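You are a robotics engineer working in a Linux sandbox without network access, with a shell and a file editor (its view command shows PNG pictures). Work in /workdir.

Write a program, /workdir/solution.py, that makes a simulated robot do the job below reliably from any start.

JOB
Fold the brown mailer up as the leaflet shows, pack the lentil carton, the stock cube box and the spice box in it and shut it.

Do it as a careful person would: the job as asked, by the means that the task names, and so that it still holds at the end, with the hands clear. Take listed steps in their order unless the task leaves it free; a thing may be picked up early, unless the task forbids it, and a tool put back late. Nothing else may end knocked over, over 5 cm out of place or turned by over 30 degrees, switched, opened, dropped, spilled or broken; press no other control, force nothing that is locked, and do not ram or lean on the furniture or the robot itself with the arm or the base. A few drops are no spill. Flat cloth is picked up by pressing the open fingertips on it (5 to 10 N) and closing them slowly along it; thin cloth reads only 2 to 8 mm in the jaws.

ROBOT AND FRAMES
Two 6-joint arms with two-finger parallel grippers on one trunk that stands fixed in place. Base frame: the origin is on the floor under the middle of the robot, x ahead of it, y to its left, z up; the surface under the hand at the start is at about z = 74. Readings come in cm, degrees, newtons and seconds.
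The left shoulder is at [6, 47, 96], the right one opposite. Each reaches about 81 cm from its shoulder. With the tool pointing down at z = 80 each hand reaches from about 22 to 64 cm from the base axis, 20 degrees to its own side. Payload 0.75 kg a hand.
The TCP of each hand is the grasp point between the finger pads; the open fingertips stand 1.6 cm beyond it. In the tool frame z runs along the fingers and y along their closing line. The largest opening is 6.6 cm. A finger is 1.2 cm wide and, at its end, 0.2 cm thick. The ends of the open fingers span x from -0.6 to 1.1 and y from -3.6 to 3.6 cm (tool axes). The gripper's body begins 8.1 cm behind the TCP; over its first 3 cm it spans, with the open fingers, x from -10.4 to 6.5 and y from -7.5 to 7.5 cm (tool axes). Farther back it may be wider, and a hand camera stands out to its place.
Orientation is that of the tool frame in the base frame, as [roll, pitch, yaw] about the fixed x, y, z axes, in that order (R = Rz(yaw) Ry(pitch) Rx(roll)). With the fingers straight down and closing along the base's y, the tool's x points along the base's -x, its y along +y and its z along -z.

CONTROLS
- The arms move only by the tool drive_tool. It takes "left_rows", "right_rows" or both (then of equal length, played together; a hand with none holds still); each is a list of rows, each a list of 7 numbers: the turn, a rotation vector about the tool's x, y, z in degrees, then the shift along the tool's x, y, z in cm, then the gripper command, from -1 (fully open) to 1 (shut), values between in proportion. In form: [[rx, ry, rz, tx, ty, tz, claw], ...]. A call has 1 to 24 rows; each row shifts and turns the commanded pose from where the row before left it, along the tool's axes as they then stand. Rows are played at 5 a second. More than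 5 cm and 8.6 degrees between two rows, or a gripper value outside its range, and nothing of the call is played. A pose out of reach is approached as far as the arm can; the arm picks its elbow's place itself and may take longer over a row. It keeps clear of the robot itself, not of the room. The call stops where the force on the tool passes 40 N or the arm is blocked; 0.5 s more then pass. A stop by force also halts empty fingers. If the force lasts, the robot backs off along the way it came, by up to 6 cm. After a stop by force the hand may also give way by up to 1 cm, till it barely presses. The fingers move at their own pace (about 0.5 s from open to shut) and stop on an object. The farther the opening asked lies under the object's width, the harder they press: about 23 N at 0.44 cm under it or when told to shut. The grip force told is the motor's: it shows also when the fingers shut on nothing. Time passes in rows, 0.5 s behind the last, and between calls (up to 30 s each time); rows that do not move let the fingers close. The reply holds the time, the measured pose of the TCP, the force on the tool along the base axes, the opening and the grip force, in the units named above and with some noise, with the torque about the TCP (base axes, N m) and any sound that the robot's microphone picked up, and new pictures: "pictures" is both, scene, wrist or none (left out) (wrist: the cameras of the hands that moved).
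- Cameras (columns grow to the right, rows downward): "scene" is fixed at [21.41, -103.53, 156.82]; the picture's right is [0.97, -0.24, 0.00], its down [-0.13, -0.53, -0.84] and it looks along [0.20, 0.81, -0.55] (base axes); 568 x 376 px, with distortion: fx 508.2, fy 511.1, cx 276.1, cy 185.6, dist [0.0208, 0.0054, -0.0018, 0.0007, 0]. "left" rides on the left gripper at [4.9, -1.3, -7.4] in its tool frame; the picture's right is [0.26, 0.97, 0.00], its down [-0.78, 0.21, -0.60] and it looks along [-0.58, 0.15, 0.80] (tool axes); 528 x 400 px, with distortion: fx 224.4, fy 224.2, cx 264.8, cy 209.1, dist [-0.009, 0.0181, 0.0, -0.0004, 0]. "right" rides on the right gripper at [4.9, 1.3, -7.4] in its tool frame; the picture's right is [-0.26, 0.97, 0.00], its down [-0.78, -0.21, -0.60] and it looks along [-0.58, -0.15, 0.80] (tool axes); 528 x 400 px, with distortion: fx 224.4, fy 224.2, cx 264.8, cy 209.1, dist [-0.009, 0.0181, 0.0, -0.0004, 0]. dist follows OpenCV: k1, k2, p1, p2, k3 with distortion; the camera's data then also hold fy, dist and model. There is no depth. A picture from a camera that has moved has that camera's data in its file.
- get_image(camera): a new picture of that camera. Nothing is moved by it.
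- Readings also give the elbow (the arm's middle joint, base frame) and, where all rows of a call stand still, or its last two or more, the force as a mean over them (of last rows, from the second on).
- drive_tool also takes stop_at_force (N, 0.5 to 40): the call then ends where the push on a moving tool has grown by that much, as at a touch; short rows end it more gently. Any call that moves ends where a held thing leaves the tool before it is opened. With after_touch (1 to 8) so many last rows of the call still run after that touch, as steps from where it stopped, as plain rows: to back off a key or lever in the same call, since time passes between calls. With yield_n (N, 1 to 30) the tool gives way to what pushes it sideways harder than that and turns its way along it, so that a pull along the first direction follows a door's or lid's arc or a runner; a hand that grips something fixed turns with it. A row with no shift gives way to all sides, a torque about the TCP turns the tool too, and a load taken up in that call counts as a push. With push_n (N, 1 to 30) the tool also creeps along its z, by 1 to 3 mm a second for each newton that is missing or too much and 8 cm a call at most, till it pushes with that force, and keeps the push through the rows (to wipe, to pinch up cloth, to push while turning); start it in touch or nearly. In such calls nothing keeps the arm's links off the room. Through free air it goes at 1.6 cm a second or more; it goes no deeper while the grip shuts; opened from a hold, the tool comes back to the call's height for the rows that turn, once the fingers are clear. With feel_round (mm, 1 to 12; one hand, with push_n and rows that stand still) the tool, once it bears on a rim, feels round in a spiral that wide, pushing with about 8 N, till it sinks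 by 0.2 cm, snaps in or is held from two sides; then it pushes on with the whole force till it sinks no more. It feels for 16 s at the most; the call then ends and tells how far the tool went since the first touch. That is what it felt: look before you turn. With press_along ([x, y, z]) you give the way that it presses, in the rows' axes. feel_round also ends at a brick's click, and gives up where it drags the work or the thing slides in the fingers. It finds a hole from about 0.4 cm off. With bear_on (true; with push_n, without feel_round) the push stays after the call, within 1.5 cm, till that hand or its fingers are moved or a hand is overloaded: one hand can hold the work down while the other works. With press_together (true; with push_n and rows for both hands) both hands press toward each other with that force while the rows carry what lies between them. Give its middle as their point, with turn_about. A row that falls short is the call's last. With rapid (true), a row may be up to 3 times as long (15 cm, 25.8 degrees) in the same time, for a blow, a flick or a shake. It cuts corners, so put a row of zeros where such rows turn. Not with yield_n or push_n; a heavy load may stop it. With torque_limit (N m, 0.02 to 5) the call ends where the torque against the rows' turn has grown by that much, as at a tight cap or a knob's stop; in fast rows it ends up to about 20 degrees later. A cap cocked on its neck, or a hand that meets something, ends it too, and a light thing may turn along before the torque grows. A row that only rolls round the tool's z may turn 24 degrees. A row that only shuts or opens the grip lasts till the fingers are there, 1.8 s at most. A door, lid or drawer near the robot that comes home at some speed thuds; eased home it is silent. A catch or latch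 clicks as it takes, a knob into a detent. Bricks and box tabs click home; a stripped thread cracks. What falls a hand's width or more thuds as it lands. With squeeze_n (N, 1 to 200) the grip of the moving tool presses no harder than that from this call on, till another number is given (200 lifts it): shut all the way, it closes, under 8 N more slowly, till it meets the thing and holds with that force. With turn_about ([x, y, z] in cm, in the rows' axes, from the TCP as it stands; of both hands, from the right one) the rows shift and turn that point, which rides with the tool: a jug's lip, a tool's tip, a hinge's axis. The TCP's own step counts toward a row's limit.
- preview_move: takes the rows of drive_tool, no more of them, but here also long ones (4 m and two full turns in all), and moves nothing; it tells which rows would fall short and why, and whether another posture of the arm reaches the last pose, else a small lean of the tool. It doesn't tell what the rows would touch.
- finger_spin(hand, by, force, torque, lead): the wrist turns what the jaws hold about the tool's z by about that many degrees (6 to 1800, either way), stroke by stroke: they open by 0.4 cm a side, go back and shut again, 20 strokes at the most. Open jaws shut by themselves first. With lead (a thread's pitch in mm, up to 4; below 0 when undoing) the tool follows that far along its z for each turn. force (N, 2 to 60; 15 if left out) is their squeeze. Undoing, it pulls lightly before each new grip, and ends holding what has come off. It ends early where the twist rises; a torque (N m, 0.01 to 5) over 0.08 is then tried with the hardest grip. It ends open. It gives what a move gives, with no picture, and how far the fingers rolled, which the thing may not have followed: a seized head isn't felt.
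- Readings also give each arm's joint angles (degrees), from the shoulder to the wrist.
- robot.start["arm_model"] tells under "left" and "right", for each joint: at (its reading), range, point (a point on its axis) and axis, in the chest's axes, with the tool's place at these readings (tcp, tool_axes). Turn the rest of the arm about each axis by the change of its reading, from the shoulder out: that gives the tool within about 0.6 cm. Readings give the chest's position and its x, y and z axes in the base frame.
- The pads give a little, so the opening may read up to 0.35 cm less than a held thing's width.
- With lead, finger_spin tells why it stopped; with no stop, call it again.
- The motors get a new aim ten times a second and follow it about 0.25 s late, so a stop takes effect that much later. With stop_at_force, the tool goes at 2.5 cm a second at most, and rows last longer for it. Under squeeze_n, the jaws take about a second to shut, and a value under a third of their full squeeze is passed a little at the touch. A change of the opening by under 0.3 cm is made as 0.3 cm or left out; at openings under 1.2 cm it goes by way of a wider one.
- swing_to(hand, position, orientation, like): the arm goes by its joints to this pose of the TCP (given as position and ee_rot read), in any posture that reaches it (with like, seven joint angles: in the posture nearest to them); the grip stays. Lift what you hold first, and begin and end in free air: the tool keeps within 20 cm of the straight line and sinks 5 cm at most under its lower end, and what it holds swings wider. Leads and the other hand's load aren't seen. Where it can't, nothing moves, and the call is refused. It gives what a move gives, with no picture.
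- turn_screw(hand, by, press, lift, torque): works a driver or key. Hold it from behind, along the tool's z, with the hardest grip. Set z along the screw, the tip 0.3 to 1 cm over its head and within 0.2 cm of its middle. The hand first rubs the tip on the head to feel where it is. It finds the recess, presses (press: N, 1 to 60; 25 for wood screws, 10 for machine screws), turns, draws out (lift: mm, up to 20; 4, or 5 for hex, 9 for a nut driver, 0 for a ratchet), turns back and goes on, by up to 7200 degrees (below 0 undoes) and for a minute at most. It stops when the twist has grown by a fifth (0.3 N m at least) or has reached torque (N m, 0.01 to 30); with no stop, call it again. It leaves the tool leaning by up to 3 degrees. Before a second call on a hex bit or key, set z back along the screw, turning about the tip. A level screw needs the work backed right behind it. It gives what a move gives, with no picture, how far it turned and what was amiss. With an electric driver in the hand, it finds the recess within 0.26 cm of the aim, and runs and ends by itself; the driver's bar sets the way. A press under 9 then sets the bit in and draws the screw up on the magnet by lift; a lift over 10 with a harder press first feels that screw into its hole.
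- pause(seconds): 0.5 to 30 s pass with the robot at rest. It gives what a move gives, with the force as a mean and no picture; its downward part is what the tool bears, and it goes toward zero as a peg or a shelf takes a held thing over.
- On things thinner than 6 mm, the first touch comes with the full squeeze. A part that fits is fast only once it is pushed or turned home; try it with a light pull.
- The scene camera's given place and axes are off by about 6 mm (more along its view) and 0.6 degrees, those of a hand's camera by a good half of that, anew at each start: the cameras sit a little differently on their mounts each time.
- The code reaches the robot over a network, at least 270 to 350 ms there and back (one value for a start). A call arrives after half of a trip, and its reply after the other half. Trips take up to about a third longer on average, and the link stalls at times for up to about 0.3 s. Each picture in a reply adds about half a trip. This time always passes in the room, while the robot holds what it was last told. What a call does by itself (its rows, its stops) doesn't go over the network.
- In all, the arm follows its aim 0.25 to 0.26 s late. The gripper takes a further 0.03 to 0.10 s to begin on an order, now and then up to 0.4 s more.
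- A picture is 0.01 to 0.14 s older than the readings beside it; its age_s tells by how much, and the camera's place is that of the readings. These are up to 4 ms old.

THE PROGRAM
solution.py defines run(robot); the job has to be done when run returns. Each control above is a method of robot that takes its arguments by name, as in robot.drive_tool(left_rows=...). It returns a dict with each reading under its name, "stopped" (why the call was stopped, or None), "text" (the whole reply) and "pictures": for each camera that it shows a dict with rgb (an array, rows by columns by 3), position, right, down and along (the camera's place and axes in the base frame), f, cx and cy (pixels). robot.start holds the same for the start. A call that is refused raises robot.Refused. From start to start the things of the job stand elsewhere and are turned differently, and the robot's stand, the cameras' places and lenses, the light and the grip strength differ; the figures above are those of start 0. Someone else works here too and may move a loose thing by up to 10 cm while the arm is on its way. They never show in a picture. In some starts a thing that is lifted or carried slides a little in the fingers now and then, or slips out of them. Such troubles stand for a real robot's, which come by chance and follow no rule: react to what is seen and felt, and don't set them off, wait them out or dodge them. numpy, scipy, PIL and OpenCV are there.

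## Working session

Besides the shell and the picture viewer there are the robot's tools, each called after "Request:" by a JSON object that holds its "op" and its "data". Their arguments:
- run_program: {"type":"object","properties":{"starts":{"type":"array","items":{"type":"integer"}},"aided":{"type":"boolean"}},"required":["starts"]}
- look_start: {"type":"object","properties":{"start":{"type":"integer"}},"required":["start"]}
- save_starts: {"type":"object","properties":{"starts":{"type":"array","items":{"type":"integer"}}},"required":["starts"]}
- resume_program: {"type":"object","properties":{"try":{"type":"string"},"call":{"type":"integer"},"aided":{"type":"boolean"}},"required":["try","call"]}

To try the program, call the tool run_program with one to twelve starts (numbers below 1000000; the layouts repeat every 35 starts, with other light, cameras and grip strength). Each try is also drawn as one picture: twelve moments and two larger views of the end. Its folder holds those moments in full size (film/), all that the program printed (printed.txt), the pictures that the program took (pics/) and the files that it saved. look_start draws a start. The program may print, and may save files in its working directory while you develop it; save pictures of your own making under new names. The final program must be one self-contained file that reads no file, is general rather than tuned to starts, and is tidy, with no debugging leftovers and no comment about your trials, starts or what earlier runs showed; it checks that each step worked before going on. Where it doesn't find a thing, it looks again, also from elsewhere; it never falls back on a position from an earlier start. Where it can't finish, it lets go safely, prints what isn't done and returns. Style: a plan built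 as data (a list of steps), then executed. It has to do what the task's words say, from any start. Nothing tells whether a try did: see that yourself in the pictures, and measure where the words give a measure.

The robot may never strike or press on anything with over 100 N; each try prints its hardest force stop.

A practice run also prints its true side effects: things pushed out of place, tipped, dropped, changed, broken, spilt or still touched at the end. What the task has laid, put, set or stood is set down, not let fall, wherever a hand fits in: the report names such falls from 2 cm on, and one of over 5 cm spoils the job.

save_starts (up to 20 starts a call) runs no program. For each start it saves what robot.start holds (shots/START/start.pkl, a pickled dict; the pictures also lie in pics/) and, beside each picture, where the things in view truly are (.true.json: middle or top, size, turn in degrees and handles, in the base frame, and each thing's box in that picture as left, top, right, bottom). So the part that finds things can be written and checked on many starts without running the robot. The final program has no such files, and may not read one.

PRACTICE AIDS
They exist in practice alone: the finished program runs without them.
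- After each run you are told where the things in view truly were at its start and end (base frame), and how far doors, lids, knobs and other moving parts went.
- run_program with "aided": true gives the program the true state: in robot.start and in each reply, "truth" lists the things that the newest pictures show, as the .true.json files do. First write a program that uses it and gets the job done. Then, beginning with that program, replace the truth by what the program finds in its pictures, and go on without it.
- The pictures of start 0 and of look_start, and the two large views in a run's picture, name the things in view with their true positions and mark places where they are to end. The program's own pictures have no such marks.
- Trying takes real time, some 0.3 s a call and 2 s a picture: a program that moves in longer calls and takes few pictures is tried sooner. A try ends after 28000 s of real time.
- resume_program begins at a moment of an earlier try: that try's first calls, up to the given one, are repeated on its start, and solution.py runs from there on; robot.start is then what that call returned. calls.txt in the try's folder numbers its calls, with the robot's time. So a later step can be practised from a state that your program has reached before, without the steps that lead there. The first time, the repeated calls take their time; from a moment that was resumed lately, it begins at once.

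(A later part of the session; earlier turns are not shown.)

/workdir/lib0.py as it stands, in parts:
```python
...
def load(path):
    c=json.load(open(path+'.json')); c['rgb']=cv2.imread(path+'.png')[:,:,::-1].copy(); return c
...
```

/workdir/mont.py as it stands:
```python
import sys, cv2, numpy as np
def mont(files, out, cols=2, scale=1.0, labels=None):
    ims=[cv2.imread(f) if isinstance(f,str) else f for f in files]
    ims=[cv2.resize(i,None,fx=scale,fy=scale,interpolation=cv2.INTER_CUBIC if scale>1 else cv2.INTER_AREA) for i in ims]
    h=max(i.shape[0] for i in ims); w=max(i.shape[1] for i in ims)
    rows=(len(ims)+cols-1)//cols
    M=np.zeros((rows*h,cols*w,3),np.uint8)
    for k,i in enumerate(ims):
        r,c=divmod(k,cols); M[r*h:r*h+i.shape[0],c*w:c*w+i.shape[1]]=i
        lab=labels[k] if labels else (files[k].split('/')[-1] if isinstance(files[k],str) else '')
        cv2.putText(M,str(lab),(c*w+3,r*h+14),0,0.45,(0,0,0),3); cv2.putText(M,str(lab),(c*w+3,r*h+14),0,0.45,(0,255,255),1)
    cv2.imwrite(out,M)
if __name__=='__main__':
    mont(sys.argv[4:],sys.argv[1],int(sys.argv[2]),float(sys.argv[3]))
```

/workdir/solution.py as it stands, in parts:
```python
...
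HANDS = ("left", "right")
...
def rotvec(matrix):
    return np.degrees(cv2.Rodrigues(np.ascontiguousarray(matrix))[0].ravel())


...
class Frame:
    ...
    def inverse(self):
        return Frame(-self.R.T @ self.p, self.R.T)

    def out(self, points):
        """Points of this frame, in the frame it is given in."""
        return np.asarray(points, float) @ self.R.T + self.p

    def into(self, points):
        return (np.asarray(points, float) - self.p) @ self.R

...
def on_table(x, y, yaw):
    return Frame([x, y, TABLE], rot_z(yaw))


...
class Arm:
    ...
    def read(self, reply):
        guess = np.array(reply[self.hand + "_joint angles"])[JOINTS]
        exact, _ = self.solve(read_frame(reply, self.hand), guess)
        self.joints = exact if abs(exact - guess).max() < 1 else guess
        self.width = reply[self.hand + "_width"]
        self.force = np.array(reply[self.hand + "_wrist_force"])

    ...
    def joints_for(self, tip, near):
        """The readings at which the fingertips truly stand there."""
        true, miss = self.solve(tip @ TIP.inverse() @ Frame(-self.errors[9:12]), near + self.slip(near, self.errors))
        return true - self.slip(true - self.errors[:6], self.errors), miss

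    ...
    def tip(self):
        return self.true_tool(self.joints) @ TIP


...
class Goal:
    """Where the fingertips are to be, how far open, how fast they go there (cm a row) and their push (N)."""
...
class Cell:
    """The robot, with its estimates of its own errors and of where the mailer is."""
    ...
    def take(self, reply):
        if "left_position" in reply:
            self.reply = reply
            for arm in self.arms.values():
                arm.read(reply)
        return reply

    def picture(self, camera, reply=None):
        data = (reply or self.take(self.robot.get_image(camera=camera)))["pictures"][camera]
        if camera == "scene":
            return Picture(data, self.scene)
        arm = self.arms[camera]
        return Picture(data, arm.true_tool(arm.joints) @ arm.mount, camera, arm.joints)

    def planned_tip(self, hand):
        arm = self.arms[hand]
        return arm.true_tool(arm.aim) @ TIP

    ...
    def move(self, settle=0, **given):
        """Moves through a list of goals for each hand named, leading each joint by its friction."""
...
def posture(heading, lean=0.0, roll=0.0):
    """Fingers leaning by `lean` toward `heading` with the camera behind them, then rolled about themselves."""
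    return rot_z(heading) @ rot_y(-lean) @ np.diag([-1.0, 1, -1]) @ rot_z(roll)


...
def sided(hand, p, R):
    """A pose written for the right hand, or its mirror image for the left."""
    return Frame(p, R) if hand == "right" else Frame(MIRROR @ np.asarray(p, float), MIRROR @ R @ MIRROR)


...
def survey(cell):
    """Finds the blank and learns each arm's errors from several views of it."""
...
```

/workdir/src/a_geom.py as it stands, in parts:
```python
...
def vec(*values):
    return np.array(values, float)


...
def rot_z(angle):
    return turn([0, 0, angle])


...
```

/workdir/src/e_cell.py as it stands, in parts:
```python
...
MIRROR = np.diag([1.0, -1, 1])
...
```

```bash
cd /workdir && cat > src/dev.py <<'E'


# ================= dev harness
import pickle, traceback, base64, zlib
np.set_printoptions(linewidth=200, suppress=True, precision=1)
LOG = []
SHORT = {'front wall':'F','back wall':'B','lid':'lid','tuck flap':'flap'}
LONG = {'front wall':'front','back wall':'back','lid':'lid','tuck flap':'flap'}
for _h in HANDS:
    for _a,_b,_c in (('front ear','fe','front ear'),('back ear','be','back ear'),('outer wall','o','outer'),('wall top','t','top'),('inner wall','i','inner'),('lid wing','w','wing')):
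        SHORT[_h+' '+_a]=_h[0].upper()+_b; LONG[_h+' '+_a]=_h+' '+_c
class Counted:
    def __init__(s,robot,n): s.r,s.n,s.start,s.Refused=robot,n,robot.start,robot.Refused
    def __getattr__(s,k):
        f=getattr(s.r,k)
        def g(**a):
            s.n+=1; return f(**a)
        return g
def truth_of(reply): return {t['name']:t for t in reply.get('truth',[])}
def true_box(T):
    m=T.get('brown mailer')
    if not m: return None
    ys=[m['yaw']+90]
    for k,off in (('front wall',-90),('back wall',90),('left outer wall',0),('right outer wall',180)):
        t=T.get('brown mailer '+k)
        if t: ys.append((np.degrees(np.arctan2(t['axis'][1],t['axis'][0]))+off-ys[0]+180)%360-180+ys[0])
    return on_table(*m['centre'][:2],np.mean(ys))
def show(cell, tag, cams=('scene',), sync=True):
    T={}
    for c in cams:
        r=cell.take(cell.robot.get_image(camera=c)); T.update(truth_of(r))
        pic=cell.picture(c,r)
        LOG.append(dict(tag=str(tag),cam=c,data=r['pictures'][c],frame=(pic.frame.p,pic.frame.R),box=(cell.box.p,cell.box.R),truth=truth_of(r),angles=dict(cell.angles),gauge=(cell.gauge.p,cell.gauge.R) if hasattr(cell,'gauge') else None,tips={h:(a.tip.p,a.tip.R,a.width) for h,a in cell.arms.items()}))
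    m=T.get('brown mailer'); b=true_box(T)
    cell.true={v:T['brown mailer '+k]['now'] for k,v in LONG.items() if 'brown mailer '+k in T}
    s=' '.join(f"{v}={T['brown mailer '+k]['now']:.0f}" for k,v in SHORT.items() if 'brown mailer '+k in T and abs(T['brown mailer '+k]['now'])>=1)
    if b is not None:
        if not hasattr(cell,'gauge'): cell.gauge=cell.box@b.inverse()
        if sync: cell.box=cell.gauge@b
    print(f"[{tag}]", (f"{m['centre']} {rotvec(b.R)[2]:.1f}"+(f" t{m['tilt']}" if m['tilt'] else '') if m else ''), s)
    return T
def where(cell, tag='', hands=HANDS):
    print('  ',tag,' | '.join(f"{h[0]} {cell.box.into(cell.arms[h].tip.p)} e{cell.box.R.T@(cell.arms[h].tip.p-cell.planned_tip(h).p)} w{cell.arms[h].width} F{cell.arms[h].force.round(0)}" for h in hands), cell.reply['stopped'] or '')
def checkpoint(cell,name):
    d={k:v for k,v in cell.__dict__.items() if k not in('robot','reply')}
    class P(pickle.Pickler):
        def persistent_id(s,o):
            if isinstance(o,(Frame,Arm)) or type(o).__name__ in ('Item',): return (type(o).__name__,o.__dict__)
    with open(f'state_{name}.pkl','wb') as f: P(f).dump((cell.robot.n,d))
    print(f'== checkpoint {name}: call {cell.robot.n}')
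def restore(robot,blob):
    import io
    class U(pickle.Unpickler):
        def persistent_load(s,p):
            o=object.__new__(globals()[p[0]]); o.__dict__.update(p[1]); return o
    n,d=U(io.BytesIO(zlib.decompress(base64.b64decode(blob)))).load()
    cell=object.__new__(Cell); cell.__dict__.update(d); cell.robot=Counted(robot,n); cell.reply=robot.start; cell.take(robot.start)
    return cell
STATE=None
def run(robot):
    cell=restore(robot,STATE) if STATE else Cell(Counted(robot,0))
    try: experiment(cell)
    except Exception: print(traceback.format_exc()[-700:])
    pickle.dump(LOG,open('log.pkl','wb'))
def at(cell,hand,p,angles,opening=None,pace=2.5,finger=0,w=None,push=(0,0,0)):
    R=posture(*angles) if len(np.shape(angles))==1 else angles
    p=np.array(p,float)-R[:,1]*finger*(opening if w is None else w or 0)/2 if finger else np.array(p,float)
    return Goal(cell.box@sided(hand,p,R),opening,pace,cell.box.R@sided(hand,push,R).p)
def go(cell,**k):
    s=cell.move(**k)
    if s: print('   STOP',s)
    return s
E
cat > build.sh <<'E'
#!/bin/bash
# build.sh [exp.py] [state.pkl]
cd /workdir; cat src/[a-z]_*.py src/dev.py ${1:-exp.py} > solution.py
if [ -n "$2" ]; then python3 -c "
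import base64,zlib
print();print('STATE=',base64.b64encode(zlib.compress(open('$2','rb').read())))" >> solution.py; fi
python3 -c "import ast;ast.parse(open('solution.py').read())"
E
cat > view.py <<'E'
# view.py run [filter...] : montage of logged pictures, scene cropped round the work
import sys,pickle,glob,numpy as np,cv2
from mont import mont
d=sorted(glob.glob('runs/*'))[-1] if sys.argv[1]=='last' else glob.glob(f'runs/{int(sys.argv[1]):03d}_*')[0]
L=pickle.load(open(d+'/log.pkl','rb'))
sel=sys.argv[2:]
ims=[];labs=[]
for i,l in enumerate(L):
    if sel and not any(s==l['tag'] or s==l['tag']+':'+l['cam'] or s==l['cam'] for s in sel): continue
    im=np.ascontiguousarray(np.asarray(l['data']['rgb'],np.uint8)[:,:,::-1])
    im=cv2.resize(im[95:315,130:380],(400,352),interpolation=cv2.INTER_CUBIC) if l['cam']=='scene' else cv2.resize(im,(400,303),interpolation=cv2.INTER_AREA)
    ims.append(im); labs.append(l['tag']+':'+l['cam'])
mont(ims,'v/a.png',min(len(ims),4 if len(ims)>6 else 3),1.0,labs); print(d,len(ims))
E
cat > exp.py <<'E'
def drag(cell,target,force=6):
    H=(90,20,0)
    g=lambda z,**k:{h:[at(cell,h,(0,-12,z),H,6.6,**k)] for h in HANDS}
    go(cell,**g(4)); go(cell,**g(1.0),settle=0.15)
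    go(cell,**{h:[at(cell,h,(0,-12,0.4),H,pace=0.3),at(cell,h,(0,-12,0.4),H,push=(0,0,-force))] for h in HANDS})
    where(cell,'down')
    cell.box=target
    go(cell,**g(0.4,push=(0,0,-force),pace=1),settle=0.2); where(cell,'moved')
    go(cell,**{h:[at(cell,h,(0,-12,0.4),H),at(cell,h,(0,-12,4),H)] for h in HANDS})
def experiment(cell):
    survey(cell); show(cell,'start'); print(cell.gauge.out([33,0,74]),rotvec(cell.gauge.R))
    checkpoint(cell,'survey')
    drag(cell,on_table(33,0,-10)); show(cell,'drag1')
    drag(cell,on_table(33,0,0)); show(cell,'drag2')
    checkpoint(cell,'drag')
E
./build.sh
```

```text
(no output)
```

Request:
{"op": "run_program", "data": {"starts": [14], "aided": true}}

```text
start 14: the program ran to its end; ended at 58 s after 46 calls; force stops 0; side effects: none; picture: runs/011_start14/film.png
truly, at the start (base frame, cm): brown mailer middle [30.8, -5.0, 74.1], turned -89.0 degrees; lentil carton middle [47.6, 31.2, 74.9], turned -108.0 degrees; brown mailer inside top [31.2, -5.0, 74.3], turned -89.0 degrees; stock cube box middle [53.2, 22.5, 74.9], turned -101.0 degrees; spice box middle [52.0, -25.6, 74.9], turned -78.0 degrees; brown mailer left inner wall middle [30.5, 14.2, 74.1], turned to 0.0 degrees (shut 90.0, open 0.0); brown mailer left wall top middle [30.5, 11.0, 74.1], turned to 0.0 degrees (shut 90.0, open 0.0); brown mailer back wall middle [39.6, -4.8, 74.1], turned to -0.0 degrees (shut 90.0, open 0.0); brown mailer right outer wall middle [31.1, -17.7, 74.1], turned to -0.0 degrees (shut 90.0, open 0.0); brown mailer left outer wall middle [30.6, 7.8, 74.1], turned to -0.0 degrees (shut 90.0, open 0.0); brown mailer right back ear middle [39.7, -16.9, 74.1], turned to 0.0 degrees (shut 90.0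, open 0.0); brown mailer left back ear middle [39.3, 7.3, 74.1], turned to 0.0 degrees (shut 90.0, open 0.0); brown mailer right wall top middle [31.1, -21.0, 74.1], turned to 0.0 degrees (shut 90.0, open 0.0); brown mailer front wall middle [22.1, -5.1, 74.1], turned to 0.0 degrees (shut 90.0, open 0.0); brown mailer right front ear middle [22.4, -17.2, 74.1], turned to -0.0 degrees (shut 90.0, open 0.0); brown mailer left front ear middle [21.9, 7.0, 74.1], turned to -0.0 degrees (shut 90.0, open 0.0)
truly, at the end (base frame, cm): brown mailer middle [32.2, 0.0, 74.2], turned -91.0 degrees; lentil carton middle [47.6, 31.2, 74.9], turned -108.0 degrees; brown mailer inside top [32.6, 0.0, 74.3], turned -91.0 degrees; stock cube box middle [53.2, 22.5, 74.9], turned -101.0 degrees; spice box middle [52.0, -25.6, 74.9], turned -78.0 degrees; brown mailer left outer wall middle [32.4, 12.8, 74.1], turned to -0.0 degrees (shut 90.0, open 0.0); brown mailer right outer wall middle [31.9, -12.7, 74.1], turned to -0.0 degrees (shut 90.0, open 0.0); brown mailer right wall top middle [31.8, -15.9, 74.2], turned to 0.4 degrees (shut 90.0, open 0.0); brown mailer left wall top middle [32.5, 16.0, 74.2], turned to 0.4 degrees (shut 90.0, open 0.0); brown mailer right inner wall middle [31.8, -19.1, 74.2], turned to -0.0 degrees (shut 90.0, open 0.0); brown mailer left inner wall middle [32.6, 19.2, 74.2], turned to -0.0 degrees (shut 90.0, open 0.0); brown mailer right back ear middle [40.6, -12.2, 74.2], turned to 0.1 degrees (shut 90.0, open 0.0); brown mailer left front ear middle [23.8, 12.3, 74.2], turned to 0.0 degrees (shut 90.0, open 0.0); brown mailer left back ear middle [41.1, 12.0, 74.2], turned to 0.0 degrees (shut 90.0, open 0.0); brown mailer right front ear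 middle [23.3, -11.9, 74.2], turned to 0.1 degrees (shut 90.0, open 0.0); brown mailer back wall middle [41.0, -0.1, 74.2], turned to 0.0 degrees (shut 90.0, open 0.0)
truly, parts that move: brown mailer left inner wall turns from 90 (shut) to 0 (open) degrees: 0 at the start, 0 to 0 on the way, -0 at the end; brown mailer left wall top turns from 90 (shut) to 0 (open) degrees: 0 at the start, 0 to 0.4 on the way, 0.4 at the end; brown mailer back wall turns from 90 (shut) to 0 (open) degrees: -0 at the start, -0 to -0 on the way, 0 at the end; brown mailer right outer wall turns from 90 (shut) to 0 (open) degrees: -0 at the start, -0 to -0 on the way, -0 at the end; brown mailer left outer wall turns from 90 (shut) to 0 (open) degrees: -0 at the start, -0.1 to -0 on the way, -0 at the end; brown mailer right back ear turns from 90 (shut) to 0 (open) degrees: 0 at the start, 0 to 0.1 on the way, 0.1 at the end; brown mailer left back ear turns from 90 (shut) to 0 (open) degrees: 0 at the start, 0 to 0 on the way, 0 at the end; brown mailer right wall top turns from 90 (shut) to 0 (open) degrees: 0 at the start, 0 to 0.4 on the way, 0.4 at the end
[start] [30.8, -5.0, 74.1] 1.1 
[33.8  0.2 74. ] [0.  0.  0.1]
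== checkpoint survey: call 16
   down l [-0.  12.1  0.5] e[-0.   0.1  0.1] w6.59 F[-3.  6. 16.] | r [  0.  -12.    0.5] e[ 0.  -0.   0.1] w6.56 F[-5. -5. 16.] 
   moved l [-0.1 11.9  0.5] e[-0.1 -0.1  0.1] w6.56 F[-2.  0. 17.] | r [ -0.1 -11.9   0.5] e[-0.1  0.1  0.1] w6.59 F[4. 3. 6.] 
[drag1] [32.2, -1.0, 74.2] -7.6 
   down l [ 0.3 11.8  0.5] e[ 0.3 -0.2  0.1] w6.59 F[-4.  4.  8.] | r [  0.1 -11.9   0.5] e[0.1 0.1 0.1] w6.59 F[-3. -3. 10.] 
   moved l [ 0.3 12.1  0.5] e[0.3 0.1 0.1] w6.56 F[ 2.  1. 10.] | r [  0.1 -11.9   0.5] e[0.1 0.1 0.1] w6.59 F[2. 6. 1.] 
[drag2] [32.2, 0.0, 74.2] -1.1 
== checkpoint drag: call 46
```

```bash
cd /workdir && cat > exp.py <<'E'
def hold(cell,hand,p,H=(90,20,0),force=14):
    go(cell,**{hand:[at(cell,hand,(*p,5),H,6.6),at(cell,hand,(*p,1.1),H)]},settle=0.15)
    go(cell,**{hand:[at(cell,hand,(*p,0.45),H,pace=0.3),at(cell,hand,(*p,0.45),H,push=(0,0,-force))]})
def experiment(cell):
    L=lambda *a,**k:at(cell,'left',*a,**k); R=lambda *a,**k:at(cell,'right',*a,**k)
    hold(cell,'right',(0,-6))
    lean=45; W=3.0
    A=(90,lean,90); f=1 if posture(*A)[2,1]<0 else -1
    X=18.5; E=-13.6
    G=lambda y,z,**k:L((X,y,z),A,W,finger=f,**k)
    def tip():
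        a=cell.arms['left']; return cell.box.into(a.tip.out([0,-f*a.width/2,0]))
    def wh(t): print('  ',t,tip().round(2),cell.arms['left'].force)
    print(cell.box.R.T@G(0,0).tip.R)
    go(cell,left=[G(E-1,6),G(E-1,0.8)],settle=0.1)
    for i in range(3):
        go(cell,left=[G(E-0.8,0.1,pace=0.3),G(E-0.8,0.1,push=(0,0,-3))]); wh('down')
        go(cell,left=[G(E+0.2,0.1,pace=0.25,push=(0,0,-3)),G(E+0.2,0.1,push=(0,5,-3))]); wh('push')
        if tip()[1]<-E-0.6: break
        go(cell,left=[G(E+0.2,0.1,push=(0,5,0)),G(E+0.35,1.2,pace=0.4,push=(0,5,0))]); wh('lift'); show(cell,'lift',('left',),False)
        go(cell,left=[G(E-1,1.2,pace=1)]); show(cell,'off',('left',),False)
    go(cell,left=[G(E+2,0.5,pace=0.4)]); wh('in'); show(cell,'in',('left','scene'),False)
    checkpoint(cell,'wedge')
E
./build.sh exp.py runs/011_start14/state_drag.pkl
```

```text
(no output)
```

Request:
{"op": "resume_program", "data": {"try": "011_start14", "call": 46, "aided": true}}

```text
start 14: the program ran to its end; ended at 100 s after 31 calls; force stops 0; side effects: soup box is still touched; soup box left dust is still touched; picture: runs/012_start14/film.png
truly, at the start (base frame, cm): brown mailer middle [30.8, -5.0, 74.1], turned -89.0 degrees; lentil carton middle [47.6, 31.2, 74.9], turned -108.0 degrees; brown mailer inside top [31.2, -5.0, 74.3], turned -89.0 degrees; stock cube box middle [53.2, 22.5, 74.9], turned -101.0 degrees; spice box middle [52.0, -25.6, 74.9], turned -78.0 degrees; brown mailer left inner wall middle [30.5, 14.2, 74.1], turned to 0.0 degrees (shut 90.0, open 0.0); brown mailer left wall top middle [30.5, 11.0, 74.1], turned to 0.0 degrees (shut 90.0, open 0.0); brown mailer back wall middle [39.6, -4.8, 74.1], turned to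 -0.0 degrees (shut 90.0, open 0.0); brown mailer right outer wall middle [31.1, -17.7, 74.1], turned to -0.0 degrees (shut 90.0, open 0.0); brown mailer left outer wall middle [30.6, 7.8, 74.1], turned to -0.0 degrees (shut 90.0, open 0.0); brown mailer right back ear middle [39.7, -16.9, 74.1], turned to 0.0 degrees (shut 90.0, open 0.0); brown mailer left back ear middle [39.3, 7.3, 74.1], turned to 0.0 degrees (shut 90.0, open 0.0); brown mailer right wall top middle [31.1, -21.0, 74.1], turned to 0.0 degrees (shut 90.0, open 0.0); brown mailer front wall middle [22.1, -5.1, 74.1], turned to 0.0 degrees (shut 90.0, open 0.0); brown mailer right front ear middle [22.4, -17.2, 74.1], turned to -0.0 degrees (shut 90.0, open 0.0); brown mailer left front ear middle [21.9, 7.0, 74.1], turned to -0.0 degrees (shut 90.0, open 0.0)
truly, at the end (base frame, cm): brown mailer middle [32.9, 0.2, 74.1], turned -94.0 degrees; lentil carton middle [47.6, 31.2, 74.9], turned -108.0 degrees; brown mailer inside top [33.3, 0.2, 74.3], turned -94.0 degrees; stock cube box middle [53.2, 22.5, 74.9], turned -101.0 degrees; spice box middle [52.0, -25.6, 74.9], turned -78.0 degrees; brown mailer left lid wing middle [51.2, 9.7, 74.1], turned to -0.0 degrees (shut 90.0, open 0.0); brown mailer right outer wall middle [31.9, -12.5, 74.2], turned to 0.0 degrees (shut 90.0, open 0.0); brown mailer left back ear middle [42.4, 11.6, 74.2], turned to 0.0 degrees (shut 90.0, open 0.0); brown mailer right wall top middle [31.6, -15.7, 74.2], turned to 0.4 degrees (shut 90.0, open 0.0); brown mailer right front ear middle [23.3, -11.2, 74.2], turned to 0.1 degrees (shut 90.0, open 0.0); brown mailer right back ear middle [40.6, -12.5, 74.2], turned to 0.1 degrees (shut 90.0, open 0.0); brown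 mailer front wall middle [24.1, 0.9, 74.2], turned to 0.1 degrees (shut 90.0, open 0.0); brown mailer back wall middle [41.7, -0.4, 74.1], turned to 0.0 degrees (shut 90.0, open 0.0); brown mailer right inner wall middle [31.4, -18.9, 74.2], turned to -0.0 degrees (shut 90.0, open 0.0); brown mailer lid middle [50.3, -1.1, 74.2], turned to -0.0 degrees (shut 90.0, open 0.0); brown mailer tuck flap middle [58.5, -1.8, 74.2], turned to 0.0 degrees (shut 90.0, open 0.0)
truly, parts that move: brown mailer left inner wall turns from 90 (shut) to 0 (open) degrees: 0 at the start, 0 to 0 on the way, -0 at the end; brown mailer left wall top turns from 90 (shut) to 0 (open) degrees: 0 at the start, 0 to 0.4 on the way, 0.4 at the end; brown mailer back wall turns from 90 (shut) to 0 (open) degrees: -0 at the start, -0 to -0 on the way, 0 at the end; brown mailer right outer wall turns from 90 (shut) to 0 (open) degrees: -0 at the start, -0 to -0 on the way, 0 at the end; brown mailer left outer wall turns from 90 (shut) to 0 (open) degrees: -0 at the start, -0.1 to -0 on the way, 0 at the end; brown mailer right back ear turns from 90 (shut) to 0 (open) degrees: 0 at the start, 0 to 0.1 on the way, 0.1 at the end; brown mailer left back ear turns from 90 (shut) to 0 (open) degrees: 0 at the start, 0 to 0 on the way, 0 at the end; brown mailer right wall top turns from 90 (shut) to 0 (open) degrees: 0 at the start, 0 to 0.4 on the way, 0.4 at the end
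[[-1.   0.   0. ]
 [-0.   0.7 -0.7]
 [-0.  -0.7 -0.7]]
   down [18.7 14.2  0.3] [-11.4   7.3  10.1]
   push [18.9 13.8  0.3] [-6.1  9.2  8.8]
   lift [18.  13.   0.7] [10.2  0.9 -6.3]
[lift] [32.7, 0.2, 74.1] -3.3 Lw=3
[off] [32.7, 0.2, 74.1] -3.3 Lw=1
   down [18.7 14.2  0.3] [-10.1   5.8  10.9]
   push [19.1 13.7  0.3] [-6.8 11.6 11.8]
   lift [17.6 12.4  0.7] [10.3 -3.2 -5.3]
[lift] [32.7, 0.2, 74.1] -3.6 
[off] [32.7, 0.2, 74.1] -3.6 
   down [18.7 14.2  0.3] [-9.5  5.6 10.1]
   push [19.  13.7  0.3] [-8.1 11.2 11.9]
   lift [17.  11.6  0.7] [ 9.3 -4.1 -4.6]
[lift] [32.8, 0.2, 74.1] -4.4 
[off] [32.8, 0.2, 74.1] -4.4 
   in [18.9 12.1  0.6] [-7.9  6.2  5.1]
[in] [32.9, 0.2, 74.1] -4.4 
== checkpoint wedge: call 77
```

```bash
cd /workdir && cat > exp.py <<'E'
def hold(cell,hand,p,H=(90,20,0),force=14):
    go(cell,**{hand:[at(cell,hand,(*p,5),H,6.6),at(cell,hand,(*p,1.1),H)]},settle=0.15)
    go(cell,**{hand:[at(cell,hand,(*p,0.45),H,pace=0.3),at(cell,hand,(*p,0.45),H,push=(0,0,-force))]})
def nail(cell,hand,edge,heading,roll,W=6.5,rock=22,squeeze=5,press=12):
    d=rot_z(heading)@vec(1,0,0); edge=vec(*edge,0); up=vec(0,0,1)
    A=lambda lean:(heading,lean,roll)
    f=1 if posture(*A(0))[:,1]@d<0 else -1
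    rear=lambda s,z,lean,**k:at(cell,hand,edge+s*d+z*up,A(lean),W,finger=f,**k)
    front=lambda s,z,lean,o=W,**k:at(cell,hand,edge+s*d+z*up,A(lean),o,finger=-f,w=W,**k)
    def wh(t):
        a=cell.arms[hand]; m=MIRROR if hand=='left' else np.eye(3); g=f if hand=='right' else -f
        print('  ',t,[(m@cell.box.into(a.tip.out([0,s*g*a.width/2,0]))-edge).round(2).tolist() for s in (1,-1)],a.width,a.force,cell.reply[hand+'_gripper_force'])
    go(cell,**{hand:[rear(-0.7,6,5),rear(-0.7,0.8,5)]},settle=0.1)
    go(cell,**{hand:[rear(-0.7,0.15,5,pace=0.3),rear(-0.7,0.15,5,push=(0,0,-1))]}); wh('down')
    go(cell,**{hand:[rear(0.25,0.15,5,pace=0.25,push=(0,0,-1))]}); wh('slide')
    go(cell,**{hand:[front(0.25+W,0.42,2.3,pace=0.2,push=(0,0,-1)),front(0.25+W,0.42,2.3,push=(0,0,-press))]}); wh('press')
    go(cell,**{hand:[front(0.25+W,0.42,2.3,o=0,push=(0,0,-press))]},squeeze_n=squeeze); wh('squeeze')
    go(cell,**{hand:[front(0.25+W,0.42,-rock,o=0,pace=0.3,push=(0,0,-press))]}); wh('rock'); show(cell,'rock',('scene',hand),False)
    go(cell,**{hand:[front(0.25+W,0.42,-rock,o=6.6,push=(0,0,-press))]},squeeze_n=200)
    go(cell,**{hand:[front(0.25+W,0.42,-rock,o=6.6),front(W-0.3,1.5,-rock,o=6.6,pace=0.5),front(W-0.3,7,0,o=6.6)]}); show(cell,'off',('scene',hand))
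def experiment(cell):
    go(cell,left=[at(cell,'left',(0,-20,12),(90,10,0))])
    nail(cell,'right',(-11.68,-4),0,90,rock=15)
    nail(cell,'right',(0,-21.97),90,90)
    go(cell,right=[at(cell,'right',(0,-20,12),(90,10,0))])
    nail(cell,'left',(0,-21.97),90,90)
    checkpoint(cell,'nail')
E
./build.sh exp.py runs/011_start14/state_drag.pkl
```

```text
(no output)
```

Request:
{"op": "resume_program", "data": {"try": "011_start14", "call": 46, "aided": true}}

```text
start 14: the program ran to its end; ended at 60 s after 1 calls; force stops 0; side effects: none; picture: runs/013_start14/film.png
truly, at the start (base frame, cm): brown mailer middle [30.8, -5.0, 74.1], turned -89.0 degrees; lentil carton middle [47.6, 31.2, 74.9], turned -108.0 degrees; brown mailer inside top [31.2, -5.0, 74.3], turned -89.0 degrees; stock cube box middle [53.2, 22.5, 74.9], turned -101.0 degrees; spice box middle [52.0, -25.6, 74.9], turned -78.0 degrees; brown mailer left inner wall middle [30.5, 14.2, 74.1], turned to 0.0 degrees (shut 90.0, open 0.0); brown mailer left wall top middle [30.5, 11.0, 74.1], turned to 0.0 degrees (shut 90.0, open 0.0); brown mailer back wall middle [39.6, -4.8, 74.1], turned to -0.0 degrees (shut 90.0, open 0.0); brown mailer right outer wall middle [31.1, -17.7, 74.1], turned to -0.0 degrees (shut 90.0, open 0.0); brown mailer left outer wall middle [30.6, 7.8, 74.1], turned to -0.0 degrees (shut 90.0, open 0.0); brown mailer right back ear middle [39.7, -16.9, 74.1], turned to 0.0 degrees (shut 90.0, open 0.0); brown mailer left back ear middle [39.3, 7.3, 74.1], turned to 0.0 degrees (shut 90.0, open 0.0); brown mailer right wall top middle [31.1, -21.0, 74.1], turned to 0.0 degrees (shut 90.0, open 0.0); brown mailer front wall middle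 [22.1, -5.1, 74.1], turned to 0.0 degrees (shut 90.0, open 0.0); brown mailer right front ear middle [22.4, -17.2, 74.1], turned to -0.0 degrees (shut 90.0, open 0.0); brown mailer left front ear middle [21.9, 7.0, 74.1], turned to -0.0 degrees (shut 90.0, open 0.0)
truly, at the end (base frame, cm): brown mailer middle [32.2, 0.0, 74.2], turned -91.0 degrees; lentil carton middle [47.6, 31.2, 74.9], turned -108.0 degrees; brown mailer inside top [32.6, 0.0, 74.3], turned -91.0 degrees; stock cube box middle [53.2, 22.5, 74.9], turned -101.0 degrees; spice box middle [52.0, -25.6, 74.9], turned -78.0 degrees; brown mailer right outer wall middle [31.9, -12.7, 74.1], turned to -0.0 degrees (shut 90.0, open 0.0); brown mailer right wall top middle [31.8, -15.9, 74.2], turned to 0.4 degrees (shut 90.0, open 0.0); brown mailer right inner wall middle [31.8, -19.1, 74.2], turned to -0.0 degrees (shut 90.0, open 0.0); brown mailer right back ear middle [40.6, -12.2, 74.2], turned to 0.1 degrees (shut 90.0, open 0.0); brown mailer right front ear middle [23.3, -11.9, 74.2], turned to 0.1 degrees (shut 90.0, open 0.0); brown mailer left inner wall middle [32.6, 19.2, 74.2], turned to -0.0 degrees (shut 90.0, open 0.0); brown mailer left wall top middle [32.5, 16.0, 74.2], turned to 0.4 degrees (shut 90.0, open 0.0); brown mailer left outer wall middle [32.4, 12.8, 74.1], turned to -0.0 degrees (shut 90.0, open 0.0); brown mailer back wall middle [41.0, -0.1, 74.2], turned to 0.0 degrees (shut 90.0, open 0.0); brown mailer front wall middle [23.4, 0.2, 74.2], turned to 0.1 degrees (shut 90.0, open 0.0); brown mailer left back ear middle [41.1, 12.0, 74.2], turned to 0.0 degrees (shut 90.0, open 0.0)
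truly, parts that move: brown mailer left inner wall turns from 90 (shut) to 0 (open) degrees: 0 at the start, 0 to 0 on the way, -0 at the end; brown mailer left wall top turns from 90 (shut) to 0 (open) degrees: 0 at the start, 0 to 0.4 on the way, 0.4 at the end; brown mailer back wall turns from 90 (shut) to 0 (open) degrees: -0 at the start, -0 to -0 on the way, 0 at the end; brown mailer right outer wall turns from 90 (shut) to 0 (open) degrees: -0 at the start, -0 to -0 on the way, -0 at the end; brown mailer left outer wall turns from 90 (shut) to 0 (open) degrees: -0 at the start, -0 to -0 on the way, -0 at the end; brown mailer right back ear turns from 90 (shut) to 0 (open) degrees: 0 at the start, 0 to 0.1 on the way, 0.1 at the end; brown mailer left back ear turns from 90 (shut) to 0 (open) degrees: 0 at the start, 0 to 0 on the way, 0 at the end; brown mailer right wall top turns from 90 (shut) to 0 (open) degrees: 0 at the start, 0 to 0.4 on the way, 0.4 at the end
Traceback (most recent call last):
  File "solution.py", line 785, in run
    try: experiment(cell)
         ~~~~~~~~~~^^^^^^
  File "solution.py", line 818, in experiment
    nail(cell,'right',(-11.68,-4),0,90,rock=15)
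    ~~~~^^^^^^^^^^^^^^^^^^^^^^^^^^^^^^^^^^^^^^^
  File "solution.py", line 808, in nail
    go(cell,**{hand:[rear(-0.7,6,5),rear(-0.7,0.8,5)]},settle=0.1)
    ~~^^^^^^^^^^^^^^^^^^^^^^^^^^^^^^^^^^^^^^^^^^^^^^^^^^^^^^^^^^^^
  File "solution.py", line 793, in go
    s=cell.move(**k)
  File "solution.py", line 563, in move
    raise Failed(f"the {hand} hand cannot reach {np.round(tip.p, 1)}")
<run_path>.Failed: the right hand cannot reach [24.8 -4.6 80. ]
```

```bash
cd /workdir && cat > dry.py <<'E'
import pickle,sys,numpy as np
src=open('solution.py').read(); G={'__name__':'sol'}; exec(src,G); globals().update({k:v for k,v in G.items() if not k.startswith('__')})
def fresh(i=14):
    st=pickle.load(open(f'shots/{i}/start.pkl','rb'))
    class R: start=st; Refused=Exception
    c=Cell(R); c.box=on_table(33,0,0); return c
def reach(c,hand,goal,seeds=None):
    a=c.arms[hand]; best=None
    for roll in (0,-90,90):
        s=a.rest.copy(); s[5]=np.clip(s[5]+roll,*a.limits[5])
        j,m=a.joints_for(goal.tip,s)
        if best is None or m<best[1]-0.01: best=(j,m)
    j,m=best
    return j,m,np.minimum(j-a.limits[:,0],a.limits[:,1]-j).min()
E
python3 - <<'E'
exec(open('/workdir/dry.py').read())
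c=fresh()
for h in HANDS: print(h,c.arms[h].limits.tolist(),c.arms[h].rest, c.arms[h].axes.round(2).tolist())
for hd in (-90,-45,0,45,90,135,180):
    j,m,mg=reach(c,'right',at(c,'right',(-8,-4,0),(hd,0,0))); print(hd,j,round(m,2),round(mg))
for hd in (-90,-45,0,45,90,135,180):
    j,m,mg=reach(c,'right',at(c,'right',(0,-19,0),(hd,0,0))); print(hd,j,round(m,2),round(mg))
print(posture(0,0,90).round(1), posture(90,0,0).round(1))
E
```

```text
left [[-175.0, 175.0], [-104.0, 70.0], [2.0, 178.0], [-175.0, 175.0], [-105.0, 126.0], [-175.0, 175.0]] [51.5 14.  79.7  0.  87.3 51.3] [[0.0, 0.0, -1.0], [0.78, 0.62, 0.0], [0.78, 0.62, 0.0], [-0.62, 0.78, 0.06], [0.78, 0.62, -0.0], [0.01, -0.01, 1.0]]
right [[-175.0, 175.0], [-104.0, 70.0], [2.0, 178.0], [-175.0, 175.0], [-105.0, 126.0], [-175.0, 175.0]] [52.8 20.2 72.3  0.  88.3 52.6] [[0.0, 0.0, 1.0], [-0.8, 0.6, 0.0], [-0.8, 0.6, 0.0], [0.6, 0.8, -0.05], [-0.8, 0.6, 0.0], [-0.01, -0.01, -1.0]]
-90 [ 66.   40.   90.6   0.   49.4 155.9] 0.0 19
-45 [ 65.7  40.3  89.9   0.1  49.8 110.6] 0.0 30
0 [65.7 40.8 89.   0.1 50.3 65.6] 0.0 29
45 [66.  41.1 88.3  0.  50.6 20.9] 0.0 29
90 [ 66.4  41.1  88.3  -0.   50.6 -23.7] 0.0 29
135 [ 66.6  40.8  89.   -0.1  50.3 -68.4] 0.0 29
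180 [  66.6   40.3   89.9   -0.1   49.7 -113.4] 0.0 30
-90 [ 45.6  29.5 112.1   0.1  38.3 135.6] 0.0 39
-45 [ 45.5  29.9 111.4   0.1  38.7  90.4] 0.0 40
0 [ 45.6  30.2 110.7   0.1  39.1  45.5] 0.0 40
45 [ 46.   30.4 110.4   0.   39.3   1. ] 0.0 40
90 [ 46.5  30.2 110.6  -0.   39.2 -43.5] 0.0 40
135 [ 46.7  29.9 111.3  -0.1  38.8 -88.3] 0.0 40
180 [  46.5   29.6  112.1   -0.1   38.4 -133.5] 0.0 40
[[-0.  1.  0.]
 [ 1.  0.  0.]
 [ 0.  0. -1.]] [[-0. -1.  0.]
 [-1.  0.  0.]
 [ 0.  0. -1.]]
```

```bash
cd /workdir && sed -i "s/nail(cell,'right',(-11.68,-4),0,90,rock=15)/nail(cell,'right',(-11.68,-4),0,-90,rock=15)/" exp.py && cat >> dry.py <<'E'
def dry(verbose=False):
    st=pickle.load(open('shots/14/start.pkl','rb'))
    class R: start=st; Refused=Exception
    cell=restore(R,STATE) if STATE else fresh()
    for a in cell.arms.values(): a.joints=a.aim
    cell.true={}
    worst=[99]
    def play(commands,**o):
        for h,fr in commands.items():
            a=cell.arms[h]; a.joints=a.aim; a.opening=a.width=fr[-1][1]
            j=a.aim; mg=np.minimum(j-a.limits[:,0],a.limits[:,1]-j).min()
            if verbose or mg<5: print('  dry',h,len(fr),'joints',j.round(0),'tip',cell.box.into(a.tip.p))
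    cell.play=play; cell.settle=lambda *a:None
    G['show']=lambda *a,**k:{}; G['checkpoint']=lambda *a:None; G['where']=lambda *a,**k:None; G['survey']=lambda c:None
    G['print']=lambda *a,**k:None
    experiment(cell); print('dry ok')
if __name__=='__main__' and len(sys.argv)>1: dry(sys.argv[1]=='v')
E
./build.sh exp.py runs/011_start14/state_drag.pkl; python3 dry.py q 2>&1 | tail -5
```

```text
dry ok
```

Request:
{"op": "resume_program", "data": {"try": "011_start14", "call": 46, "aided": true}}

```text
start 14: the program ran to its end; ended at 141 s after 45 calls; force stops 0; side effects: none; picture: runs/014_start14/film.png
truly, at the start (base frame, cm): brown mailer middle [30.8, -5.0, 74.1], turned -89.0 degrees; lentil carton middle [47.6, 31.2, 74.9], turned -108.0 degrees; brown mailer inside top [31.2, -5.0, 74.3], turned -89.0 degrees; stock cube box middle [53.2, 22.5, 74.9], turned -101.0 degrees; spice box middle [52.0, -25.6, 74.9], turned -78.0 degrees; brown mailer left inner wall middle [30.5, 14.2, 74.1], turned to 0.0 degrees (shut 90.0, open 0.0); brown mailer left wall top middle [30.5, 11.0, 74.1], turned to 0.0 degrees (shut 90.0, open 0.0); brown mailer back wall middle [39.6, -4.8, 74.1], turned to -0.0 degrees (shut 90.0, open 0.0); brown mailer right outer wall middle [31.1, -17.7, 74.1], turned to -0.0 degrees (shut 90.0, open 0.0); brown mailer left outer wall middle [30.6, 7.8, 74.1], turned to -0.0 degrees (shut 90.0, open 0.0); brown mailer right back ear middle [39.7, -16.9, 74.1], turned to 0.0 degrees (shut 90.0, open 0.0); brown mailer left back ear middle [39.3, 7.3, 74.1], turned to 0.0 degrees (shut 90.0, open 0.0); brown mailer right wall top middle [31.1, -21.0, 74.1], turned to 0.0 degrees (shut 90.0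, open 0.0); brown mailer front wall middle [22.1, -5.1, 74.1], turned to 0.0 degrees (shut 90.0, open 0.0); brown mailer right front ear middle [22.4, -17.2, 74.1], turned to -0.0 degrees (shut 90.0, open 0.0); brown mailer left front ear middle [21.9, 7.0, 74.1], turned to -0.0 degrees (shut 90.0, open 0.0)
truly, at the end (base frame, cm): brown mailer middle [32.4, -0.8, 74.2], turned -91.0 degrees; lentil carton middle [47.6, 31.2, 74.9], turned -108.0 degrees; brown mailer inside top [32.8, -0.8, 74.3], turned -91.0 degrees; stock cube box middle [53.2, 22.5, 74.9], turned -101.0 degrees; spice box middle [52.0, -25.6, 74.9], turned -78.0 degrees; brown mailer left inner wall middle [32.9, 18.4, 74.2], turned to 0.4 degrees (shut 90.0, open 0.0); brown mailer left wall top middle [32.8, 15.2, 74.2], turned to 0.3 degrees (shut 90.0, open 0.0); brown mailer left outer wall middle [32.7, 12.0, 74.2], turned to -0.1 degrees (shut 90.0, open 0.0); brown mailer left back ear middle [41.4, 11.1, 74.2], turned to 0.0 degrees (shut 90.0, open 0.0); brown mailer left front ear middle [24.0, 11.5, 74.2], turned to 0.0 degrees (shut 90.0, open 0.0); brown mailer right inner wall middle [32.0, -20.0, 74.2], turned to -0.0 degrees (shut 90.0, open 0.0); brown mailer right wall top middle [32.1, -16.8, 74.2], turned to 0.4 degrees (shut 90.0, open 0.0); brown mailer right outer wall middle [32.2, -13.5, 74.2], turned to 0.0 degrees (shut 90.0, open 0.0); brown mailer right front ear middle [23.5, -12.7, 74.2], turned to 0.0 degrees (shut 90.0, open 0.0); brown mailer right back ear middle [40.8, -13.1, 74.2], turned to 0.1 degrees (shut 90.0, open 0.0); brown mailer left lid wing middle [50.2, 9.7, 74.2], turned to 0.0 degrees (shut 90.0, open 0.0)
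truly, parts that move: brown mailer left inner wall turns from 90 (shut) to 0 (open) degrees: 0 at the start, -0.4 to 0.4 on the way, 0.4 at the end; brown mailer left wall top turns from 90 (shut) to 0 (open) degrees: 0 at the start, 0 to 0.5 on the way, 0.3 at the end; brown mailer back wall turns from 90 (shut) to 0 (open) degrees: -0 at the start, -0 to -0 on the way, -0 at the end; brown mailer right outer wall turns from 90 (shut) to 0 (open) degrees: -0 at the start, -0 to -0 on the way, 0 at the end; brown mailer left outer wall turns from 90 (shut) to 0 (open) degrees: -0 at the start, -0.1 to -0 on the way, -0.1 at the end; brown mailer right back ear turns from 90 (shut) to 0 (open) degrees: 0 at the start, 0 to 0.1 on the way, 0.1 at the end; brown mailer left back ear turns from 90 (shut) to 0 (open) degrees: 0 at the start, 0 to 0 on the way, 0 at the end; brown mailer right wall top turns from 90 (shut) to 0 (open) degrees: 0 at the start, 0 to 0.4 on the way, 0.4 at the end
   STOP out of reach
   STOP out of reach
   down [[0.02, -0.34, 3.69], [6.55, -0.34, 4.33]] 6.56 [ 1.1 -0.6  4.1] 0.1
   STOP out of reach
   slide [[0.03, -0.34, 3.6], [6.56, -0.34, 4.24]] 6.56 [ 1.5 -1.8  5.5] 0.0
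   press [[0.15, 0.07, 0.65], [6.73, 0.08, 1.03]] 6.59 [-1.3 -5.8  3.5] 0.1
   squeeze [[3.11, 0.14, 0.71], [3.11, 0.14, 0.71]] 0.0 [-0.8 -1.8  3.7] 0.2
   rock [[3.08, 0.02, 1.63], [3.08, 0.02, 1.63]] 0.0 [-3.  -6.3  1.2] 0.0
[rock] [32.2, 0.0, 74.2] -1.1 
[off] [32.2, 0.0, 74.2] -1.1 
   down [[0.0, 0.22, 1.53], [-0.03, 6.74, 2.24]] 6.56 [0.6 0.6 1.5] 0.1
   slide [[-0.39, 0.69, 1.39], [-0.44, 7.22, 2.04]] 6.56 [-4.3 -4.5  2. ] 0.1
   press [[-0.59, 0.57, 1.02], [-0.66, 7.12, 1.29]] 6.56 [-2.  -1.8  2.3] 0.1
   squeeze [[-0.74, 3.83, 1.04], [-0.74, 3.83, 1.04]] 0.0 [-0.8 -0.8  1.8] 12.5
   rock [[-0.45, 4.16, 2.27], [-0.45, 4.16, 2.27]] 0.0 [-3.9 -5.2  0.7] 12.5
[rock] [32.2, 0.0, 74.2] -1.1 
[off] [32.2, 0.0, 74.2] -1.1 
   down [[0.08, -0.68, 0.09], [0.09, 5.88, 0.69]] 6.59 [ 1.8 -0.2  2.6] 0.1
   slide [[0.24, 0.12, 0.11], [0.22, 6.68, 0.69]] 6.59 [-5.6  4.4  2.4] 0.1
   press [[0.16, 0.22, 0.07], [0.15, 6.81, 0.34]] 6.59 [-3.1  3.2  7.4] 0.0
   squeeze [[0.17, 0.27, 0.08], [0.16, 6.73, 0.33]] 6.46 [-2.4  3.9 10. ] 5.9
   rock [[0.17, 1.81, 2.12], [0.17, 6.12, 0.4]] 4.64 [-2.3  4.7  4.5] 0.0
[rock] [32.1, 0.1, 74.2] -1.5 
[off] [32.4, -0.8, 74.2] -1.1 
== checkpoint nail: call 91
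```

```bash
cd /workdir && cat > exp.py <<'E'
def hold(cell,hand,p,H=(90,20,0),force=14):
    go(cell,**{hand:[at(cell,hand,(*p,5),H,6.6),at(cell,hand,(*p,1.1),H)]},settle=0.15)
    go(cell,**{hand:[at(cell,hand,(*p,0.45),H,pace=0.3),at(cell,hand,(*p,0.45),H,push=(0,0,-force))]})
def nail(cell,hand,edge,heading,roll,W=6.5,rock=22,squeeze=5,press=12,side=0):
    d=rot_z(heading)@vec(1,0,0); edge=vec(*edge,0); up=vec(0,0,1)
    A=lambda lean:(heading,lean,roll)
    f=1 if posture(*A(0))[:,1]@d<0 else -1
    rear=lambda s,z,lean,**k:at(cell,hand,edge+s*d+z*up,A(lean),W,finger=f,**k)
    front=lambda s,z,lean,o=W,**k:at(cell,hand,edge+s*d+z*up,A(lean),o,finger=-f,w=W,**k)
    def wh(t):
        a=cell.arms[hand]; m=MIRROR if hand=='left' else np.eye(3); g=f if hand=='right' else -f
        print('  ',t,[(m@cell.box.into(a.tip.out([0,s*g*a.width/2,0]))-edge).round(2).tolist() for s in (1,-1)],a.width,a.force,cell.reply[hand+'_gripper_force'])
    go(cell,**{hand:[rear(-0.7,6,5),rear(-0.7,0.8,5)]},settle=0.1)
    go(cell,**{hand:[rear(-0.7,0.15,5,pace=0.3),rear(-0.7,0.15,5,push=(0,0,-1))]})
    go(cell,**{hand:[rear(0.25,0.15,5,pace=0.25,push=(0,0,-1))]})
    P=side*d-press*up
    go(cell,**{hand:[front(0.25+W,0.42,2.3,pace=0.2,push=(0,0,-1)),front(0.25+W,0.42,2.3,push=-press*up),front(0.25+W,0.42,2.3,push=P)]}); wh('press')
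    go(cell,**{hand:[front(0.25+W,0.42,2.3,o=0,push=P)]},squeeze_n=squeeze); wh('squeeze')
    for r in (2,8,rock):
        go(cell,**{hand:[front(0.25+W,0.42,-r,o=0,pace=0.3,push=P)]}); wh(f'rock{r}'); show(cell,f'rock{r}',(hand,),False)
        if cell.arms[hand].width<W-0.9: break
    go(cell,**{hand:[front(0.25+W,0.42,-r,o=6.6,push=-press*up)]},squeeze_n=200)
    go(cell,**{hand:[front(0.25+W,0.42,-r,o=6.6),front(W-0.3,1.5,-r,o=6.6,pace=0.5),front(W-0.3,7,0,o=6.6)]}); show(cell,'off',('scene',))
def experiment(cell):
    go(cell,left=[at(cell,'left',(0,-25,12),(90,10,0))])
    nail(cell,'right',(0,-21.97),90,90,squeeze=10,press=18,side=4)
    go(cell,right=[at(cell,'right',(0,-20,12),(90,10,0))])
    nail(cell,'left',(0,-21.97),90,90,squeeze=7,press=14,side=6)
    checkpoint(cell,'nail')
    a=cell.arms['right']
    for k in range(2):
        go(cell,right=[at(cell,'right',(-9,-4,8),(0,0,-90)),at(cell,'right',(-9,-4,1),(0,0,-90),pace=1)]); print(cell.reply['text'][:700]); where(cell,'',['right'])
        go(cell,right=[at(cell,'right',(0,-4,8),(0,0,-90))]); where(cell,'',['right'])
E
./build.sh exp.py runs/011_start14/state_drag.pkl; python3 dry.py q 2>&1 | tail -5
```

```text
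dry ok
```

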